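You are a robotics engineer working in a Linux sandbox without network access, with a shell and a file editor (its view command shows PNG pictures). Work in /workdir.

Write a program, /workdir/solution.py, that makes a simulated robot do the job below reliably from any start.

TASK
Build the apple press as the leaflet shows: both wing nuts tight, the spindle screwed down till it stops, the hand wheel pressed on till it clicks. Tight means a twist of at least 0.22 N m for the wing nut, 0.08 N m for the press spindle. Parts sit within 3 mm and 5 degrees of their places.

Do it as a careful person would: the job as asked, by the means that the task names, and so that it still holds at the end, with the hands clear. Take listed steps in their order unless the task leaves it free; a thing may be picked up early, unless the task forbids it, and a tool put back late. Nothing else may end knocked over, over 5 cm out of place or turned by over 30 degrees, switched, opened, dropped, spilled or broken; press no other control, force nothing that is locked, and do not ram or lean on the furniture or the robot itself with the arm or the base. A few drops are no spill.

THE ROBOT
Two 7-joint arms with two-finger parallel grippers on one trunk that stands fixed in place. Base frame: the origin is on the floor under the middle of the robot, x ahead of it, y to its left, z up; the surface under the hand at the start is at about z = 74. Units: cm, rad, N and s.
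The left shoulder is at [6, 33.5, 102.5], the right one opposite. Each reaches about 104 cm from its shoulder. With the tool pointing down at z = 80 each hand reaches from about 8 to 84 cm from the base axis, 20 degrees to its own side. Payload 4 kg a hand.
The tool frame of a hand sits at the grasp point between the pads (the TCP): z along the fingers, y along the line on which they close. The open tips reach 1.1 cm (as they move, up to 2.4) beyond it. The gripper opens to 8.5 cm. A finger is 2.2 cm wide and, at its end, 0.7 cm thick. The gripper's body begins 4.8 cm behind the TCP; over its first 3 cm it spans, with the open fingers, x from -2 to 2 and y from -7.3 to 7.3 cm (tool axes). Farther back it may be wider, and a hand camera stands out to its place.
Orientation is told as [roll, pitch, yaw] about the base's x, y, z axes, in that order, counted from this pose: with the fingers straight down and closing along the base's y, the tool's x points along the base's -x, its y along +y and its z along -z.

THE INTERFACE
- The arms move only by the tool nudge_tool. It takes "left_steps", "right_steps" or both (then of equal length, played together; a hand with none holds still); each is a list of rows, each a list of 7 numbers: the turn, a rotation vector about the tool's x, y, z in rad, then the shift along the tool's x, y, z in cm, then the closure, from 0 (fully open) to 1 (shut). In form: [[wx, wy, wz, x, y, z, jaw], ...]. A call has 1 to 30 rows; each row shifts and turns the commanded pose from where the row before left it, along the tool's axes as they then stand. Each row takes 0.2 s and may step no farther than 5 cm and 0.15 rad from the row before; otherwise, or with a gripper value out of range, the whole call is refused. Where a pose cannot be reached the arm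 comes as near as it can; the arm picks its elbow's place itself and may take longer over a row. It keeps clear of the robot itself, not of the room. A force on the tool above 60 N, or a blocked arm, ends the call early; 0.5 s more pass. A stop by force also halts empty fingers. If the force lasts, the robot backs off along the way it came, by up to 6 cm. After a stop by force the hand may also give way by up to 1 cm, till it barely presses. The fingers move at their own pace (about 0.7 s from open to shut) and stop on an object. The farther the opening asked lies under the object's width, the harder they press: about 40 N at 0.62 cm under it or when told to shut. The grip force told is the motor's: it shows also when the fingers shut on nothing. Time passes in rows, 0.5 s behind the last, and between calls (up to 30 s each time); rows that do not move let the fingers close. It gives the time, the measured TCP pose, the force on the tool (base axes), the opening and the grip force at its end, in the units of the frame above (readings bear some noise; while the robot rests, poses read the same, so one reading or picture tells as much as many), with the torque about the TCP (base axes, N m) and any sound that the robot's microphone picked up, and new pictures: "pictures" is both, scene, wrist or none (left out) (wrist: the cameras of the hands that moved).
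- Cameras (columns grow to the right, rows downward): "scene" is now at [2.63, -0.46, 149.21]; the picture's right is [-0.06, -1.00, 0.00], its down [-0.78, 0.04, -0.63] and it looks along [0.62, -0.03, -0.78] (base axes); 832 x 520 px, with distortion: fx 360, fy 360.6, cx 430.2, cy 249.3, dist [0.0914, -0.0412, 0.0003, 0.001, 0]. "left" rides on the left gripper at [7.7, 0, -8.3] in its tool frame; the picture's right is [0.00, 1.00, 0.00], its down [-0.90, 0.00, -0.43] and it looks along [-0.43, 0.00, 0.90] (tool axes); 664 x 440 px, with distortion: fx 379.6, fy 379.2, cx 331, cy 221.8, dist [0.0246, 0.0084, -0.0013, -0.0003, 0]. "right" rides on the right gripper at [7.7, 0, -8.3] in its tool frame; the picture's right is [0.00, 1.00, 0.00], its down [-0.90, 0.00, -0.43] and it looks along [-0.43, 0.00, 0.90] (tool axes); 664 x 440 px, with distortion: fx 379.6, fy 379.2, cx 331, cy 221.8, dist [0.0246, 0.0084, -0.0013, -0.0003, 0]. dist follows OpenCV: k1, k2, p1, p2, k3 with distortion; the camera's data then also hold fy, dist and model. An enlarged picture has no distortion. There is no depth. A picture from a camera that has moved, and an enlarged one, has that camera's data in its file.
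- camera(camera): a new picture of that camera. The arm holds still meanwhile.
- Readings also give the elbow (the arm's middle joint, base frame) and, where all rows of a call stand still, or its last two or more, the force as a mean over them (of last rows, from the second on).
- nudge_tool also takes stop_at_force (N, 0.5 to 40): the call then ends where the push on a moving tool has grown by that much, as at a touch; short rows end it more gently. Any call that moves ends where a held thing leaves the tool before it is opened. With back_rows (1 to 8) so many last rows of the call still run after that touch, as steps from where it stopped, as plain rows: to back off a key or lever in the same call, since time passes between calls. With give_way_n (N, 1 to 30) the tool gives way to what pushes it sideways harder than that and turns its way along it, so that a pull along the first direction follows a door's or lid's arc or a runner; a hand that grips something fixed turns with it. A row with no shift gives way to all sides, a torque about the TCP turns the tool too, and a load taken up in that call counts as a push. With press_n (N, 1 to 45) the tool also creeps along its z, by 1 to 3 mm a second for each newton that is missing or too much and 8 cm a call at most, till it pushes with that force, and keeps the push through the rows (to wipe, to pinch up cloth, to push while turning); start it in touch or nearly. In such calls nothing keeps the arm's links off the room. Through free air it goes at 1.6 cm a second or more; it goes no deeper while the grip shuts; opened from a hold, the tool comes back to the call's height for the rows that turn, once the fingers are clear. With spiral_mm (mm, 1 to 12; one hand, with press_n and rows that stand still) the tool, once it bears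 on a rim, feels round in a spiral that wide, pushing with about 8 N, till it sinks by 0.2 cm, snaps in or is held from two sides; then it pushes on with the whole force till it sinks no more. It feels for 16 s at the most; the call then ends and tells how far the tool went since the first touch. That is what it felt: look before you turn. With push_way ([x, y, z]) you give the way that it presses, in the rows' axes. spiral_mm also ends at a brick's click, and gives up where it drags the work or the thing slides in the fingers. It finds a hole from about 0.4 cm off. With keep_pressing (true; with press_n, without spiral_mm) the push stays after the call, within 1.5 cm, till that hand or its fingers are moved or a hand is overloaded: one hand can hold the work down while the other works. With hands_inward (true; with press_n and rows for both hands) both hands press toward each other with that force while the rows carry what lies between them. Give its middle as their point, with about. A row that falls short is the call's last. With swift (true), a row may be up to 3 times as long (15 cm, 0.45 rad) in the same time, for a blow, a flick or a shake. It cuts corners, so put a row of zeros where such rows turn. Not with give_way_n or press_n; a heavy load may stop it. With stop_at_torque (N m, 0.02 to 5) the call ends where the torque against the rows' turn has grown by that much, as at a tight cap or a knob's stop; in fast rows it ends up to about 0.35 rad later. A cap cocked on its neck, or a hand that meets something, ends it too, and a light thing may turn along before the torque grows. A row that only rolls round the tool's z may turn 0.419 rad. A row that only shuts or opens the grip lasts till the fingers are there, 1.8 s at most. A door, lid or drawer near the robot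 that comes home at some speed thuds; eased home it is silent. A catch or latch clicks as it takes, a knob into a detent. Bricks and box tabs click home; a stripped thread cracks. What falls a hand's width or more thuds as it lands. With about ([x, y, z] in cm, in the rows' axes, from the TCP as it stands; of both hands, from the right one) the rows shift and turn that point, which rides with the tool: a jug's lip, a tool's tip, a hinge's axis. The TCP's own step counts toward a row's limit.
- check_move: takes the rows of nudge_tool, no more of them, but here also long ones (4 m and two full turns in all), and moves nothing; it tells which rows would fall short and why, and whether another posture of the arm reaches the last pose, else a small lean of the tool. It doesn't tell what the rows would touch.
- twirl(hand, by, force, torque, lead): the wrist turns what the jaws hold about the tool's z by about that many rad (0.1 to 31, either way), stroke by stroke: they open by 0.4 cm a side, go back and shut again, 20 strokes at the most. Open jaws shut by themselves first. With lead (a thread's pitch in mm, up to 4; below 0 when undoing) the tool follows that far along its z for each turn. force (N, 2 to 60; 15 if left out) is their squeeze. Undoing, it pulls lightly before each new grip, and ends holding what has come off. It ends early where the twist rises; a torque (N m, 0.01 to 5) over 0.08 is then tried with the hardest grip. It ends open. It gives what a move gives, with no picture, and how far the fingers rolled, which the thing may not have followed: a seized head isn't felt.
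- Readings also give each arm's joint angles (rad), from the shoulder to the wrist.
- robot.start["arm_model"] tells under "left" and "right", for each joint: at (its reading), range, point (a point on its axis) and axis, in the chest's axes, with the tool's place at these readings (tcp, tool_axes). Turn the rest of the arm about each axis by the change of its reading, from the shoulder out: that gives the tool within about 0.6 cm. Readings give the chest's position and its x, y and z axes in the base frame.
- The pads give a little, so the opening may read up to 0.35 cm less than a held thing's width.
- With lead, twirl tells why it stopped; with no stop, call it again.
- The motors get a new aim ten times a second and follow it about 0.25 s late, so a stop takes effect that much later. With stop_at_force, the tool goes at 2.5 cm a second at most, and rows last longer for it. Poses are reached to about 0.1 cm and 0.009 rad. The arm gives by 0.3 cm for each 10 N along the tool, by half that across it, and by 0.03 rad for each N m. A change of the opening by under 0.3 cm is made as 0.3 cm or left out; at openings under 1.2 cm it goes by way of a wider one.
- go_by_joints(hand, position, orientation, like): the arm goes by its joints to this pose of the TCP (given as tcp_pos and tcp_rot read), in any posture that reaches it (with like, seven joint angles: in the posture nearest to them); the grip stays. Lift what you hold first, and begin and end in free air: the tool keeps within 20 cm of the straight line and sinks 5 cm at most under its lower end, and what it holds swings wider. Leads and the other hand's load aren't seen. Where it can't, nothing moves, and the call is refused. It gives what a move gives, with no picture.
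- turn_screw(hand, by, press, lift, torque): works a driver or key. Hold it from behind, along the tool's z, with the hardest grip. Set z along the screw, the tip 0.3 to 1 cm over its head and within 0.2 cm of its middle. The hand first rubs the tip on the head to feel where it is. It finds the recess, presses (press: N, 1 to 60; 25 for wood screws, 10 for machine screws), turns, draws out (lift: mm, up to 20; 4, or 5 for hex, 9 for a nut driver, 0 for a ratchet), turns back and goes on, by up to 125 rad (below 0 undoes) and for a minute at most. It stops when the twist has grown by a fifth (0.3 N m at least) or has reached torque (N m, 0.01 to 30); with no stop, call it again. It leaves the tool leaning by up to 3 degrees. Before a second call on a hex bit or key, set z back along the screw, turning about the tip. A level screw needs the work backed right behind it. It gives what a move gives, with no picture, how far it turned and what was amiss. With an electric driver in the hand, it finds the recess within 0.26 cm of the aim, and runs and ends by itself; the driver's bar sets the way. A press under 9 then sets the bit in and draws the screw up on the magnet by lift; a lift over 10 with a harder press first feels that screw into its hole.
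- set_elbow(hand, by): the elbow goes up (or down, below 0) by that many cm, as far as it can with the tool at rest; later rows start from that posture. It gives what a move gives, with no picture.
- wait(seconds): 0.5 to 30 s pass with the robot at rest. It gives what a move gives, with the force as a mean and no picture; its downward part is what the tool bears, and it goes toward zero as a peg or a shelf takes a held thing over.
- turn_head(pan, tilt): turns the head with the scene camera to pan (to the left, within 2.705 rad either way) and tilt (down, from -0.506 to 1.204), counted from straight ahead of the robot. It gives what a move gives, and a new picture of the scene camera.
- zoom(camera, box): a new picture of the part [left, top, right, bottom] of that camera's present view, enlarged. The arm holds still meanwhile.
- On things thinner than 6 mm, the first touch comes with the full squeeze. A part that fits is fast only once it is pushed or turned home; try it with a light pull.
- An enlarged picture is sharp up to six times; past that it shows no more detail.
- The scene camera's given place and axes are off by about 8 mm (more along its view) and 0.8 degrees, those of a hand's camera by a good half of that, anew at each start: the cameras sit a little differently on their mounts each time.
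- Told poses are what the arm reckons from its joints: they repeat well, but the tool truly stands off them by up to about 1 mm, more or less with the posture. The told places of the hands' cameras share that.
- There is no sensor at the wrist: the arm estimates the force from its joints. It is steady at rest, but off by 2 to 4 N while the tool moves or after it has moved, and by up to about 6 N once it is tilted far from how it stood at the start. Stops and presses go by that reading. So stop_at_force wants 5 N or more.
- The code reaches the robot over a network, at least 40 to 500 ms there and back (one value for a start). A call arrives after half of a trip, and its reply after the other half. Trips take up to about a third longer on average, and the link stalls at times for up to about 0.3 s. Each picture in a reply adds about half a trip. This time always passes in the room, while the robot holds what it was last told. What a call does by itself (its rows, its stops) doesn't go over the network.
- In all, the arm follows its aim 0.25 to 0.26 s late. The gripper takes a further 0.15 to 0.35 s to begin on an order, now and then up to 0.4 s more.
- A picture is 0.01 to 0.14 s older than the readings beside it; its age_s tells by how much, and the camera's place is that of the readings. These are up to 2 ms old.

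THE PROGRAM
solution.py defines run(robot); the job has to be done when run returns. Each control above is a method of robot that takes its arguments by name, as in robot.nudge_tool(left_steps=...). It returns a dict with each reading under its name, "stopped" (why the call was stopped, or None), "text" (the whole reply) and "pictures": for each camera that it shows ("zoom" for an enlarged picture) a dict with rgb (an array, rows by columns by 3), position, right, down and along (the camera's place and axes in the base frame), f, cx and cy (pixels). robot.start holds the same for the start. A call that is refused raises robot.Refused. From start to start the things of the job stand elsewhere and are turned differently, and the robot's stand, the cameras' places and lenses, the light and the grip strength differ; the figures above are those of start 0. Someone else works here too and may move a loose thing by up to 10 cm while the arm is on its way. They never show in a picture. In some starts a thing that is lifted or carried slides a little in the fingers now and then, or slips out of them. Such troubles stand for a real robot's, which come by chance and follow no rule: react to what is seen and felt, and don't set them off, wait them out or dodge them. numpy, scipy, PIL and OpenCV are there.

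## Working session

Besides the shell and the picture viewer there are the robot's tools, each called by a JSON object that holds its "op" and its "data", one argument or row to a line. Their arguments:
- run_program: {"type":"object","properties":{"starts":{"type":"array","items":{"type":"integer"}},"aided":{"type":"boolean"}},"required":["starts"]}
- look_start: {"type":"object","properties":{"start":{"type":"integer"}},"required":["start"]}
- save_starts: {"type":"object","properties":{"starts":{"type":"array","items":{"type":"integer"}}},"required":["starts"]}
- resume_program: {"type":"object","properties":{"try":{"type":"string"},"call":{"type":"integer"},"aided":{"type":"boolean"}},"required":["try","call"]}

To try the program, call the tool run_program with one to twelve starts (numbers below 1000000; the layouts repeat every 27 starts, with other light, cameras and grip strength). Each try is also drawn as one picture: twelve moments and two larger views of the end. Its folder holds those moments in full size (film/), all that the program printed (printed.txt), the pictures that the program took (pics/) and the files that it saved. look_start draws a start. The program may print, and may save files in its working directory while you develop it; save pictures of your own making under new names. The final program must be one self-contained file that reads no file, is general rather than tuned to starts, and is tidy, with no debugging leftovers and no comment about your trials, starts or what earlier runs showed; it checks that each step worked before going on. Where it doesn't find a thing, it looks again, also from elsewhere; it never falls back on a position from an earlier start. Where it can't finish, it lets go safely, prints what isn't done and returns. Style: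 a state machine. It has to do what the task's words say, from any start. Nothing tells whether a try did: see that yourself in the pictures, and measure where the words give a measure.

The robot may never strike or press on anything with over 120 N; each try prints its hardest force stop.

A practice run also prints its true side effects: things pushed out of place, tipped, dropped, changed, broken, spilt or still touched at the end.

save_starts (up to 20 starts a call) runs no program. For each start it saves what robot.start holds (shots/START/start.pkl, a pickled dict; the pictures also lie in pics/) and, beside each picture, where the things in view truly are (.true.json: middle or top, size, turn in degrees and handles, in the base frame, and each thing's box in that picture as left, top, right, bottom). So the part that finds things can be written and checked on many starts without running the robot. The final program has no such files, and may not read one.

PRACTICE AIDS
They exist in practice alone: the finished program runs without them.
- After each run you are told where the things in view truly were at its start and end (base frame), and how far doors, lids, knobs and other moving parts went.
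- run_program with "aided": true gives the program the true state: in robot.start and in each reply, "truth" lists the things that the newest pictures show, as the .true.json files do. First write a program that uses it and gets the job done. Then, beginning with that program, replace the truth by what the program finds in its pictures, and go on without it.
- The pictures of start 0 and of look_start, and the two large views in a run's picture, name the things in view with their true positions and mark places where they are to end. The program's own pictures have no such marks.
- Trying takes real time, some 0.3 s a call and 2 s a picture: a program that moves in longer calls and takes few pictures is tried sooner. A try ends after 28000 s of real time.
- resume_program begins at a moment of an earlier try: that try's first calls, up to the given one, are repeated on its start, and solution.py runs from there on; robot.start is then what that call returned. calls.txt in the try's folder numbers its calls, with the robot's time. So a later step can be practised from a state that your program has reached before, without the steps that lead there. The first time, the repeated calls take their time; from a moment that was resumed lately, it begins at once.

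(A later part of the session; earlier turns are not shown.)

{"op": "run_program", "data": {
  "starts": [140,141,142,143,144,145,146,147,148,155]
}}

```text
start 140: the program ran to its end; ended at 1658 s after 938 calls; force stops 0; side effects: none; picture: runs/035_start140/film.png
truly, at the start (base frame, cm): steel juice cup middle [62.5, -43.8, 75.8], turned 31.0 degrees; juice pan middle [74.2, -13.2, 75.3], turned 91.0 degrees; basket stave middle [55.1, 46.1, 79.1], turned -115.0 degrees; basket stave middle [53.4, 42.4, 79.1], turned -115.0 degrees; basket stave middle [51.7, 38.8, 79.1], turned -115.0 degrees; basket stave middle [50.0, 35.2, 79.1], turned -115.0 degrees; basket stave middle [48.2, 31.6, 79.1], turned -115.0 degrees; basket stave middle [59.6, 43.9, 79.1], turned -115.0 degrees; basket stave middle [57.9, 40.3, 79.1], turned -115.0 degrees; basket stave middle [56.2, 36.7, 79.1], turned -115.0 degrees; basket stave middle [54.5, 33.1, 79.1], turned -115.0 degrees; basket stave middle [52.8, 29.5, 79.1], turned -115.0 degrees; basket hoop middle [73.0, 36.9, 74.9], turned 168.0 degrees; pressing plate middle [71.2, 56.4, 78.3], turned -128.0 degrees; cross beam middle [48.5, -16.6, 75.0], turned -86.0 degrees; wing nut middle [65.7, -37.2, 74.7], turned -2.0 degrees
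truly, at the end (base frame, cm): steel juice cup middle [55.9, 10.0, 77.0], turned 106.0 degrees; juice pan middle [66.1, 9.9, 80.9], turned -90.0 degrees; basket stave middle [65.9, 4.9, 84.5], turned 162.0 degrees; basket stave middle [65.9, 14.8, 84.5], turned -162.0 degrees; basket stave middle [63.3, 6.8, 84.5], turned 126.0 degrees; basket stave middle [63.3, 13.0, 84.5], turned -126.0 degrees; basket stave middle [62.3, 9.9, 84.5], turned 90.0 degrees; basket stave middle [69.2, 14.8, 84.5], turned 162.0 degrees; basket stave middle [71.7, 6.9, 84.5], turned -126.0 degrees; basket stave middle [71.7, 12.9, 84.5], turned 126.0 degrees; basket stave middle [72.7, 9.8, 84.5], turned 91.0 degrees; basket stave middle [69.1, 4.9, 84.5], turned -161.0 degrees; basket hoop middle [67.6, 9.9, 88.5], turned 137.0 degrees; pressing plate middle [67.6, 9.8, 85.9], turned 172.0 degrees; cross beam middle [67.6, 9.9, 93.4], turned -90.0 degrees; wing nut middle [67.5, -0.1, 95.5], turned 100.0 degrees
Setback: the plate is not between the fingers.
The apple press is built.

start 141: the program ran to its end; ended at 1812 s after 997 calls; force stops 0; side effects: none; picture: runs/035_start141/film.png
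truly, at the start (base frame, cm): steel juice cup middle [75.2, -28.3, 75.8], turned 11.0 degrees; juice pan middle [65.6, -13.5, 75.3], turned -102.0 degrees; basket stave middle [50.7, 49.0, 79.1], turned -59.0 degrees; basket stave middle [52.7, 45.6, 79.1], turned -59.0 degrees; basket stave middle [54.8, 42.2, 79.1], turned -59.0 degrees; basket stave middle [56.9, 38.8, 79.1], turned -59.0 degrees; basket stave middle [59.0, 35.4, 79.1], turned -59.0 degrees; basket stave middle [54.9, 51.6, 79.1], turned -59.0 degrees; basket stave middle [57.0, 48.2, 79.1], turned -59.0 degrees; basket stave middle [59.1, 44.8, 79.1], turned -59.0 degrees; basket stave middle [61.2, 41.4, 79.1], turned -59.0 degrees; basket stave middle [63.2, 38.0, 79.1], turned -59.0 degrees; basket hoop middle [80.8, 33.2, 74.9], turned -102.0 degrees; pressing plate middle [78.6, 50.6, 78.3], turned -42.0 degrees; cross beam middle [59.0, -42.2, 75.0], turned 171.0 degrees; wing nut middle [48.0, 4.4, 74.7], turned -179.0 degrees
truly, at the end (base frame, cm): steel juice cup middle [55.8, 9.9, 77.0], turned 9.0 degrees; juice pan middle [66.2, 10.0, 80.9], turned -90.0 degrees; basket stave middle [66.0, 14.9, 84.5], turned 18.0 degrees; basket stave middle [66.0, 5.1, 84.5], turned -18.0 degrees; basket stave middle [71.8, 6.9, 84.5], turned 54.0 degrees; basket stave middle [69.3, 14.9, 84.5], turned -18.0 degrees; basket stave middle [69.2, 5.0, 84.5], turned 18.0 degrees; basket stave middle [62.4, 10.0, 84.5], turned -90.0 degrees; basket stave middle [63.4, 13.1, 84.5], turned 54.0 degrees; basket stave middle [63.4, 6.9, 84.5], turned -55.0 degrees; basket stave middle [71.8, 13.0, 84.5], turned -53.0 degrees; basket stave middle [72.8, 10.0, 84.5], turned -90.0 degrees; basket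 hoop middle [67.5, 9.9, 88.5], turned -148.0 degrees; pressing plate middle [67.6, 10.0, 85.9], turned -102.0 degrees; cross beam middle [67.5, 9.9, 93.4], turned -90.0 degrees; wing nut middle [67.5, -0.1, 95.5], turned 41.0 degrees
Setback: the right hand was stopped on its way.
The apple press is built.

start 142: the program ran to its end; ended at 1453 s after 731 calls; force stops 0; side effects: none; picture: runs/035_start142/film.png
truly, at the start (base frame, cm): steel juice cup middle [49.6, -32.2, 75.8], turned -2.0 degrees; juice pan middle [92.1, -25.0, 75.3], turned 168.0 degrees; basket stave middle [58.2, 49.7, 79.1], turned -92.0 degrees; basket stave middle [58.0, 45.7, 79.1], turned -92.0 degrees; basket stave middle [57.9, 41.7, 79.1], turned -92.0 degrees; basket stave middle [57.8, 37.7, 79.1], turned -92.0 degrees; basket stave middle [57.7, 33.7, 79.1], turned -92.0 degrees; basket stave middle [63.2, 49.6, 79.1], turned -92.0 degrees; basket stave middle [63.0, 45.6, 79.1], turned -92.0 degrees; basket stave middle [62.9, 41.6, 79.1], turned -92.0 degrees; basket stave middle [62.8, 37.6, 79.1], turned -92.0 degrees; basket stave middle [62.7, 33.6, 79.1], turned -92.0 degrees; basket hoop middle [78.9, 47.8, 74.9], turned -43.0 degrees; pressing plate middle [55.7, 61.5, 78.3], turned -36.0 degrees; cross beam middle [51.3, -10.7, 75.0], turned -68.0 degrees; wing nut middle [71.4, -1.6, 74.7], turned 100.0 degrees
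truly, at the end (base frame, cm): steel juice cup middle [55.9, 15.0, 77.0], turned 89.0 degrees; juice pan middle [66.2, 15.0, 80.9], turned -90.0 degrees; basket stave middle [71.8, 11.9, 84.5], turned -127.0 degrees; basket stave middle [71.9, 18.0, 84.5], turned 125.0 degrees; basket stave middle [63.4, 12.0, 84.5], turned 126.0 degrees; basket stave middle [63.5, 18.1, 84.5], turned -127.0 degrees; basket stave middle [62.5, 15.1, 84.5], turned 90.0 degrees; basket stave middle [72.8, 15.0, 84.5], turned 89.0 degrees; basket stave middle [69.2, 10.1, 84.5], turned -162.0 degrees; basket stave middle [69.3, 20.0, 84.5], turned 162.0 degrees; basket stave middle [66.0, 10.1, 84.5], turned 162.0 degrees; basket stave middle [66.1, 20.0, 84.5], turned -162.0 degrees; basket hoop middle [67.7, 15.0, 88.5], turned -104.0 degrees; pressing plate middle [67.6, 15.0, 85.9], turned -156.0 degrees; cross beam middle [67.6, 15.0, 93.4], turned -90.0 degrees; wing nut middle [67.5, 4.9, 95.5], turned 62.0 degrees
Setback: the nut is not seen where it should be.
Setback: the base or the nut was not found.
Setback: the base or the nut was not found.
Setback: the base or the nut was not found.
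Setback: the nut cannot be brought to its place.
Setback: the base or the nut was not found.
Setback: the base or the nut was not found.
Setback: the base or the nut was not found.
Not done: nut, spindle, wheel.

start 143: the program ran to its end; ended at 1810 s after 962 calls; force stops 0; side effects: none; picture: runs/035_start143/film.png
truly, at the start (base frame, cm): steel juice cup middle [64.1, -52.5, 75.8], turned 102.0 degrees; juice pan middle [74.4, -27.8, 75.3], turned -87.0 degrees; basket stave middle [52.4, 29.0, 79.1], turned -98.0 degrees; basket stave middle [51.8, 25.0, 79.1], turned -98.0 degrees; basket stave middle [51.2, 21.1, 79.1], turned -98.0 degrees; basket stave middle [50.6, 17.1, 79.1], turned -98.0 degrees; basket stave middle [50.0, 13.2, 79.1], turned -98.0 degrees; basket stave middle [57.3, 28.3, 79.1], turned -98.0 degrees; basket stave middle [56.7, 24.3, 79.1], turned -98.0 degrees; basket stave middle [56.1, 20.3, 79.1], turned -98.0 degrees; basket stave middle [55.5, 16.4, 79.1], turned -98.0 degrees; basket stave middle [55.0, 12.4, 79.1], turned -98.0 degrees; basket hoop middle [70.3, 20.0, 74.9], turned 99.0 degrees; pressing plate middle [61.4, 39.0, 78.3], turned 108.0 degrees; cross beam middle [45.2, -29.4, 75.0], turned 90.0 degrees; wing nut middle [43.3, 8.2, 74.7], turned 108.0 degrees
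truly, at the end (base frame, cm): steel juice cup middle [55.9, -5.0, 77.0], turned -152.0 degrees; juice pan middle [66.2, -5.0, 80.9], turned -90.0 degrees; basket stave middle [62.4, -5.0, 84.5], turned -89.0 degrees; basket stave middle [63.3, -1.9, 84.5], turned -126.0 degrees; basket stave middle [65.9, 0.0, 84.5], turned -162.0 degrees; basket stave middle [71.8, -8.0, 84.5], turned -126.0 degrees; basket stave middle [69.2, -9.9, 84.5], turned -161.0 degrees; basket stave middle [72.7, -4.9, 84.5], turned -90.0 degrees; basket stave middle [71.7, -1.9, 84.5], turned -53.0 degrees; basket stave middle [63.3, -8.0, 84.5], turned -53.0 degrees; basket stave middle [66.0, -9.9, 84.5], turned 163.0 degrees; basket stave middle [69.1, 0.0, 84.5], turned -17.0 degrees; basket hoop middle [67.6, -5.0, 88.5], turned 85.0 degrees; pressing plate middle [67.5, -5.0, 85.9], turned 109.0 degrees; cross beam middle [67.6, -5.1, 93.4], turned 90.0 degrees; wing nut middle [67.6, -15.1, 95.5], turned 13.0 degrees
The apple press is built.

start 144: the program ran to its end; ended at 2072 s after 1089 calls; force stops 0; side effects: none; picture: runs/035_start144/film.png
truly, at the start (base frame, cm): steel juice cup middle [86.6, -24.8, 75.8], turned -158.0 degrees; juice pan middle [71.6, -12.7, 75.3], turned -89.0 degrees; basket stave middle [49.1, 43.1, 79.1], turned -97.0 degrees; basket stave middle [48.6, 39.1, 79.1], turned -97.0 degrees; basket stave middle [48.1, 35.2, 79.1], turned -97.0 degrees; basket stave middle [47.6, 31.2, 79.1], turned -97.0 degrees; basket stave middle [47.1, 27.2, 79.1], turned -97.0 degrees; basket stave middle [54.1, 42.5, 79.1], turned -97.0 degrees; basket stave middle [53.6, 38.5, 79.1], turned -97.0 degrees; basket stave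 middle [53.1, 34.6, 79.1], turned -97.0 degrees; basket stave middle [52.6, 30.6, 79.1], turned -97.0 degrees; basket stave middle [52.1, 26.6, 79.1], turned -97.0 degrees; basket hoop middle [67.3, 30.2, 74.9], turned -7.0 degrees; pressing plate middle [67.5, 47.1, 78.3], turned -23.0 degrees; cross beam middle [46.5, -20.8, 75.0], turned -89.0 degrees; wing nut middle [48.1, -2.5, 74.7], turned 20.0 degrees
truly, at the end (base frame, cm): steel juice cup middle [55.8, 10.1, 77.0], turned -114.0 degrees; juice pan middle [66.0, 9.9, 80.9], turned -90.0 degrees; basket stave middle [68.9, 4.9, 84.5], turned -162.0 degrees; basket stave middle [71.6, 6.8, 84.5], turned -126.0 degrees; basket stave middle [63.2, 6.8, 84.5], turned 126.0 degrees; basket stave middle [63.2, 13.0, 84.5], turned -126.0 degrees; basket stave middle [62.2, 9.9, 84.5], turned -90.0 degrees; basket stave middle [72.6, 9.8, 84.5], turned 90.0 degrees; basket stave middle [69.0, 14.8, 84.5], turned 162.0 degrees; basket stave middle [65.8, 4.9, 84.5], turned 162.0 degrees; basket stave middle [71.6, 12.9, 84.5], turned -54.0 degrees; basket stave middle [65.8, 14.8, 84.5], turned 18.0 degrees; basket hoop middle [67.5, 9.9, 88.5], turned -8.0 degrees; pressing plate middle [67.5, 9.9, 85.9], turned -23.0 degrees; cross beam middle [67.6, 10.0, 93.4], turned -90.0 degrees; wing nut middle [67.5, 20.1, 95.5], turned -136.0 degrees
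Setback: the right hand was stopped on its way.
Setback: the cup does not go in.
Setback: the cup is not seen where it should be.
Setback: the pan is not between the fingers.
Setback: the right hand was stopped on its way.
Setback: the left hand was stopped on its way.
The apple press is built.

start 145: the program ran to its end; ended at 1959 s after 1001 calls; force stops 0; side effects: none; picture: runs/035_start145/film.png
truly, at the start (base frame, cm): steel juice cup middle [70.2, -33.4, 75.8], turned 42.0 degrees; juice pan middle [71.2, -8.6, 75.3], turned -88.0 degrees; basket stave middle [57.6, 49.8, 79.1], turned -89.0 degrees; basket stave middle [57.6, 45.8, 79.1], turned -89.0 degrees; basket stave middle [57.7, 41.8, 79.1], turned -89.0 degrees; basket stave middle [57.7, 37.8, 79.1], turned -89.0 degrees; basket stave middle [57.8, 33.8, 79.1], turned -89.0 degrees; basket stave middle [62.6, 49.9, 79.1], turned -89.0 degrees; basket stave middle [62.6, 45.9, 79.1], turned -89.0 degrees; basket stave middle [62.7, 41.9, 79.1], turned -89.0 degrees; basket stave middle [62.7, 37.9, 79.1], turned -89.0 degrees; basket stave middle [62.8, 33.9, 79.1], turned -89.0 degrees; basket hoop middle [76.8, 43.0, 74.9], turned -92.0 degrees; pressing plate middle [77.5, 59.0, 78.3], turned -39.0 degrees; cross beam middle [48.2, -21.5, 75.0], turned -95.0 degrees; wing nut middle [81.5, 5.6, 74.7], turned 26.0 degrees
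truly, at the end (base frame, cm): steel juice cup middle [55.8, 15.0, 77.0], turned 117.0 degrees; juice pan middle [66.0, 15.1, 80.9], turned -90.0 degrees; basket stave middle [72.6, 15.2, 84.5], turned 90.0 degrees; basket stave middle [71.5, 18.2, 84.5], turned 126.0 degrees; basket stave middle [68.9, 20.1, 84.5], turned 162.0 degrees; basket stave middle [69.0, 10.2, 84.5], turned -162.0 degrees; basket stave middle [65.7, 20.1, 84.5], turned -162.0 degrees; basket stave middle [71.6, 12.1, 84.5], turned -126.0 degrees; basket stave middle [62.2, 15.1, 84.5], turned 89.0 degrees; basket stave middle [63.2, 18.2, 84.5], turned -126.0 degrees; basket stave middle [65.8, 10.2, 84.5], turned 162.0 degrees; basket stave middle [63.2, 12.1, 84.5], turned 125.0 degrees; basket hoop middle [67.5, 15.2, 88.5], turned -123.0 degrees; pressing plate middle [67.6, 14.9, 85.9], turned -130.0 degrees; cross beam middle [67.5, 15.0, 93.4], turned -90.0 degrees; wing nut middle [67.5, 4.9, 95.5], turned 46.0 degrees
The apple press is built.

start 146: the program ran to its end; ended at 1689 s after 938 calls; force stops 0; side effects: none; picture: runs/035_start146/film.png
truly, at the start (base frame, cm): steel juice cup middle [52.3, -36.7, 75.8], turned 77.0 degrees; juice pan middle [73.1, -12.5, 75.3], turned -94.0 degrees; basket stave middle [52.8, 50.8, 79.1], turned -89.0 degrees; basket stave middle [52.9, 46.8, 79.1], turned -89.0 degrees; basket stave middle [53.0, 42.8, 79.1], turned -89.0 degrees; basket stave middle [53.1, 38.8, 79.1], turned -89.0 degrees; basket stave middle [53.2, 34.8, 79.1], turned -89.0 degrees; basket stave middle [57.8, 50.9, 79.1], turned -89.0 degrees; basket stave middle [57.9, 46.9, 79.1], turned -89.0 degrees; basket stave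 middle [58.0, 42.9, 79.1], turned -89.0 degrees; basket stave middle [58.1, 38.9, 79.1], turned -89.0 degrees; basket stave middle [58.1, 34.9, 79.1], turned -89.0 degrees; basket hoop middle [78.0, 30.6, 74.9], turned -96.0 degrees; pressing plate middle [75.5, 49.3, 78.3], turned -149.0 degrees; cross beam middle [48.4, -17.1, 75.0], turned 99.0 degrees; wing nut middle [57.5, -21.9, 74.7], turned 168.0 degrees
truly, at the end (base frame, cm): steel juice cup middle [55.7, 10.1, 77.0], turned 166.0 degrees; juice pan middle [66.0, 9.9, 80.9], turned -90.0 degrees; basket stave middle [69.0, 5.0, 84.5], turned -162.0 degrees; basket stave middle [71.6, 13.0, 84.5], turned 126.0 degrees; basket stave middle [65.8, 4.9, 84.5], turned 162.0 degrees; basket stave middle [69.0, 14.8, 84.5], turned 162.0 degrees; basket stave middle [65.8, 14.9, 84.5], turned -162.0 degrees; basket stave middle [72.6, 9.9, 84.5], turned 90.0 degrees; basket stave middle [71.6, 6.9, 84.5], turned -126.0 degrees; basket stave middle [62.2, 9.9, 84.5], turned 90.0 degrees; basket stave middle [63.2, 13.0, 84.5], turned -126.0 degrees; basket stave middle [63.2, 6.8, 84.5], turned 126.0 degrees; basket hoop middle [67.5, 10.0, 88.5], turned -125.0 degrees; pressing plate middle [67.4, 9.9, 85.9], turned 165.0 degrees; cross beam middle [67.5, 10.0, 93.4], turned 90.0 degrees; wing nut middle [67.5, -0.1, 95.5], turned 96.0 degrees
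The apple press is built.

start 147: the program ran to its end; ended at 1647 s after 900 calls; force stops 0; side effects: none; picture: runs/035_start147/film.png
truly, at the start (base frame, cm): steel juice cup middle [69.2, -52.2, 75.8], turned -180.0 degrees; juice pan middle [74.4, -29.1, 75.3], turned 179.0 degrees; basket stave middle [53.6, 30.1, 79.1], turned -104.0 degrees; basket stave middle [52.6, 26.2, 79.1], turned -104.0 degrees; basket stave middle [51.7, 22.3, 79.1], turned -104.0 degrees; basket stave middle [50.7, 18.5, 79.1], turned -104.0 degrees; basket stave middle [49.8, 14.6, 79.1], turned -104.0 degrees; basket stave middle [58.4, 28.9, 79.1], turned -104.0 degrees; basket stave middle [57.5, 25.0, 79.1], turned -104.0 degrees; basket stave middle [56.6, 21.2, 79.1], turned -104.0 degrees; basket stave middle [55.6, 17.3, 79.1], turned -104.0 degrees; basket stave middle [54.7, 13.4, 79.1], turned -104.0 degrees; basket hoop middle [72.6, 18.8, 74.9], turned -92.0 degrees; pressing plate middle [76.8, 34.4, 78.3], turned 143.0 degrees; cross beam middle [47.1, -37.2, 75.0], turned 82.0 degrees; wing nut middle [47.5, 3.2, 74.7], turned -143.0 degrees
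truly, at the end (base frame, cm): steel juice cup middle [55.9, -5.0, 77.0], turned -103.0 degrees; juice pan middle [66.2, -5.0, 80.9], turned -90.0 degrees; basket stave middle [62.4, -4.9, 84.5], turned 90.0 degrees; basket stave middle [63.5, -1.9, 84.5], turned -126.0 degrees; basket stave middle [63.4, -8.0, 84.5], turned -54.0 degrees; basket stave middle [66.0, -9.9, 84.5], turned 162.0 degrees; basket stave middle [69.2, -9.9, 84.5], turned -162.0 degrees; basket stave middle [69.3, 0.0, 84.5], turned 162.0 degrees; basket stave middle [72.8, -5.0, 84.5], turned -90.0 degrees; basket stave middle [71.8, -1.9, 84.5], turned -54.0 degrees; basket stave middle [66.0, 0.0, 84.5], turned -162.0 degrees; basket stave middle [71.8, -8.0, 84.5], turned -126.0 degrees; basket hoop middle [67.6, -5.0, 88.5], turned -107.0 degrees; pressing plate middle [67.7, -5.0, 85.9], turned 143.0 degrees; cross beam middle [67.6, -5.0, 93.4], turned 90.0 degrees; wing nut middle [67.5, -15.1, 95.5], turned 97.0 degrees
The apple press is built.

start 148: the program ran to its end; ended at 2309 s after 1180 calls; force stops 0; side effects: none; picture: runs/035_start148/film.png
truly, at the start (base frame, cm): steel juice cup middle [58.3, -27.5, 75.8], turned -136.0 degrees; juice pan middle [72.2, -14.1, 75.3], turned -92.0 degrees; basket stave middle [53.0, 42.3, 79.1], turned -92.0 degrees; basket stave middle [52.9, 38.3, 79.1], turned -92.0 degrees; basket stave middle [52.7, 34.3, 79.1], turned -92.0 degrees; basket stave middle [52.6, 30.3, 79.1], turned -92.0 degrees; basket stave middle [52.4, 26.3, 79.1], turned -92.0 degrees; basket stave middle [58.0, 42.1, 79.1], turned -92.0 degrees; basket stave middle [57.9, 38.1, 79.1], turned -92.0 degrees; basket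 stave middle [57.7, 34.1, 79.1], turned -92.0 degrees; basket stave middle [57.6, 30.1, 79.1], turned -92.0 degrees; basket stave middle [57.4, 26.1, 79.1], turned -92.0 degrees; basket hoop middle [71.1, 35.7, 74.9], turned 92.0 degrees; pressing plate middle [74.6, 54.8, 78.3], turned -111.0 degrees; cross beam middle [48.4, -16.0, 75.0], turned -93.0 degrees; wing nut middle [70.9, -37.7, 74.7], turned 64.0 degrees
truly, at the end (base frame, cm): steel juice cup middle [55.8, 10.0, 77.0], turned -91.0 degrees; juice pan middle [66.0, 10.1, 80.9], turned -90.0 degrees; basket stave middle [71.6, 7.1, 84.5], turned -126.0 degrees; basket stave middle [65.8, 5.2, 84.5], turned 162.0 degrees; basket stave middle [63.2, 13.2, 84.5], turned -126.0 degrees; basket stave middle [62.2, 10.1, 84.5], turned -89.0 degrees; basket stave middle [63.3, 7.1, 84.5], turned -53.0 degrees; basket stave middle [69.0, 15.1, 84.5], turned 163.0 degrees; basket stave middle [71.6, 13.2, 84.5], turned -54.0 degrees; basket stave middle [65.8, 15.1, 84.5], turned 18.0 degrees; basket stave middle [72.6, 10.2, 84.5], turned -90.0 degrees; basket hoop middle [67.5, 10.2, 88.5], turned 65.0 degrees; pressing plate middle [67.2, 10.2, 85.9], turned -173.0 degrees; cross beam middle [67.4, 10.0, 93.4], turned -89.0 degrees; wing nut middle [67.4, 20.1, 95.5], turned 103.0 degrees; wing nut middle [67.5, -0.1, 95.5], turned 31.0 degrees
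Setback: the left hand was stopped on its way.
Setback: the wheel does not go in.
Setback: the wheel does not go in.
Setback: the wheel does not go in.
Setback: the wheel is not seen where it should be.
Setback: the wheel cannot be brought to its place.
Setback: the wheel cannot be brought to its place.
Setback: the wheel cannot be brought to its place.
Setback: the fingers missed the wheel.
Not done: wheel.

start 155: the program ran to its end; ended at 1999 s after 974 calls; force stops 0; side effects: none; picture: runs/035_start155/film.png
truly, at the start (base frame, cm): steel juice cup middle [59.9, -40.9, 75.8], turned 64.0 degrees; juice pan middle [72.2, -24.7, 75.3], turned -73.0 degrees; basket stave middle [57.1, 33.7, 79.1], turned -88.0 degrees; basket stave middle [57.2, 29.7, 79.1], turned -88.0 degrees; basket stave middle [57.4, 25.7, 79.1], turned -88.0 degrees; basket stave middle [57.5, 21.7, 79.1], turned -88.0 degrees; basket stave middle [57.6, 17.7, 79.1], turned -88.0 degrees; basket stave middle [62.1, 33.9, 79.1], turned -88.0 degrees; basket stave middle [62.2, 29.9, 79.1], turned -88.0 degrees; basket stave middle [62.4, 25.9, 79.1], turned -88.0 degrees; basket stave middle [62.5, 21.9, 79.1], turned -88.0 degrees; basket stave middle [62.6, 17.9, 79.1], turned -88.0 degrees; basket hoop middle [77.4, 28.6, 74.9], turned -81.0 degrees; pressing plate middle [64.5, 48.3, 78.3], turned 104.0 degrees; cross beam middle [50.8, -31.6, 75.0], turned 86.0 degrees; wing nut middle [54.9, -48.0, 74.7], turned -124.0 degrees
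truly, at the end (base frame, cm): steel juice cup middle [60.9, 0.0, 77.0], turned 154.0 degrees; juice pan middle [71.1, 0.0, 80.9], turned -90.0 degrees; basket stave middle [68.4, -3.1, 84.5], turned -54.0 degrees; basket stave middle [70.9, 4.9, 84.5], turned 19.0 degrees; basket stave middle [76.8, -3.1, 84.5], turned -126.0 degrees; basket stave middle [76.7, 3.0, 84.5], turned -54.0 degrees; basket stave middle [77.7, 0.0, 84.5], turned -90.0 degrees; basket stave middle [67.4, -0.1, 84.5], turned -90.0 degrees; basket stave middle [68.3, 3.0, 84.5], turned 54.0 degrees; basket stave middle [70.9, -5.0, 84.5], turned -18.0 degrees; basket stave middle [74.1, 4.9, 84.5], turned -18.0 degrees; basket stave middle [74.2, -5.0, 84.5], turned -162.0 degrees; basket hoop middle [72.6, -0.1, 88.5], turned 160.0 degrees; pressing plate middle [72.5, 0.1, 85.9], turned 89.0 degrees; cross beam middle [72.5, 0.0, 93.4], turned 90.0 degrees; wing nut middle [72.5, 10.1, 95.5], turned 48.0 degrees
The apple press is built.
```

```bash
cd /workdir && ls && ls runs | tail -30 && wc -l src/*
```

```text
build.py
dev
montage.py
pics
runs
shots
solution.py
src
start0
tmp
031_start115
032_start122
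032_start123
032_start124
032_start125
032_start126
032_start127
032_start128
032_start129
033_start130
033_start131
033_start132
033_start133
033_start134
033_start135
033_start136
033_start137
033_start138
033_start139
034_start133
035_start140
035_start141
035_start142
035_start143
035_start144
035_start145
035_start146
035_start147
035_start148
035_start155
   265 src/10_geometry.py
   147 src/20_shapes.py
   379 src/30_vision.py
   167 src/40_arm.py
   127 src/50_hand.py
   188 src/60_parts.py
   171 src/70_plans.py
   280 src/75_bench.py
   592 src/85_job.py
  2316 total
```

```bash
cd /workdir && ls runs/035_start142 runs/035_start148 && cat runs/035_start142/printed.txt && echo ---- && cat runs/035_start148/printed.txt && cat tmp/t49.py
```

```text
runs/035_start142:
calls.txt
film
film.png
pics
printed.txt
solution.py

runs/035_start148:
calls.txt
film
film.png
pics
printed.txt
solution.py
Setback: the nut is not seen where it should be.
Setback: the base or the nut was not found.
Setback: the base or the nut was not found.
Setback: the base or the nut was not found.
Setback: the nut cannot be brought to its place.
Setback: the base or the nut was not found.
Setback: the base or the nut was not found.
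Setback: the base or the nut was not found.
Not done: nut, spindle, wheel.
----
Setback: the left hand was stopped on its way.
Setback: the wheel does not go in.
Setback: the wheel does not go in.
Setback: the wheel does not go in.
Setback: the wheel is not seen where it should be.
Setback: the wheel cannot be brought to its place.
Setback: the wheel cannot be brought to its place.
Setback: the wheel cannot be brought to its place.
Setback: the fingers missed the wheel.
Not done: wheel.
import sys; sys.path[:0]=['/workdir/dev','/workdir/tmp']
from sv import *
import os,re
from PIL import Image
ims=[np.array(Image.open('runs/034_start133/side.png').convert('RGB'))]
for s in (133,135,139,136):
    d=f'runs/033_start{s}'
    L=[l.split() for l in open(d+'/calls.txt') if l[0].isdigit()]
    P=[l for l in L if l[3] in('zoom','camera')]
    fs=sorted(glob.glob(d+'/pics/*.png'),key=lambda f:int(os.path.basename(f).split('_')[0]))[-len(P):]
    t=''.join(l[3][0] for l in P)
    for m in re.finditer(r'(?<=z)c{4}(?!c)',t):
        i=m.start()
        if i<12: continue
        print(s,P[i][:2],len(ims))
        ims+=[np.array(Image.open(f).convert('RGB')) for f in (fs[i-2],fs[i-1],fs[i])]
ims=[cv2.resize(i,(400,265),interpolation=cv2.INTER_AREA) for i in ims]
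montage(ims[1:]+ims[:1],3,None,1.0) if False else montage(ims[1:]+ims[:1],'/workdir/tmp/a.png',3,None,1.0)
```

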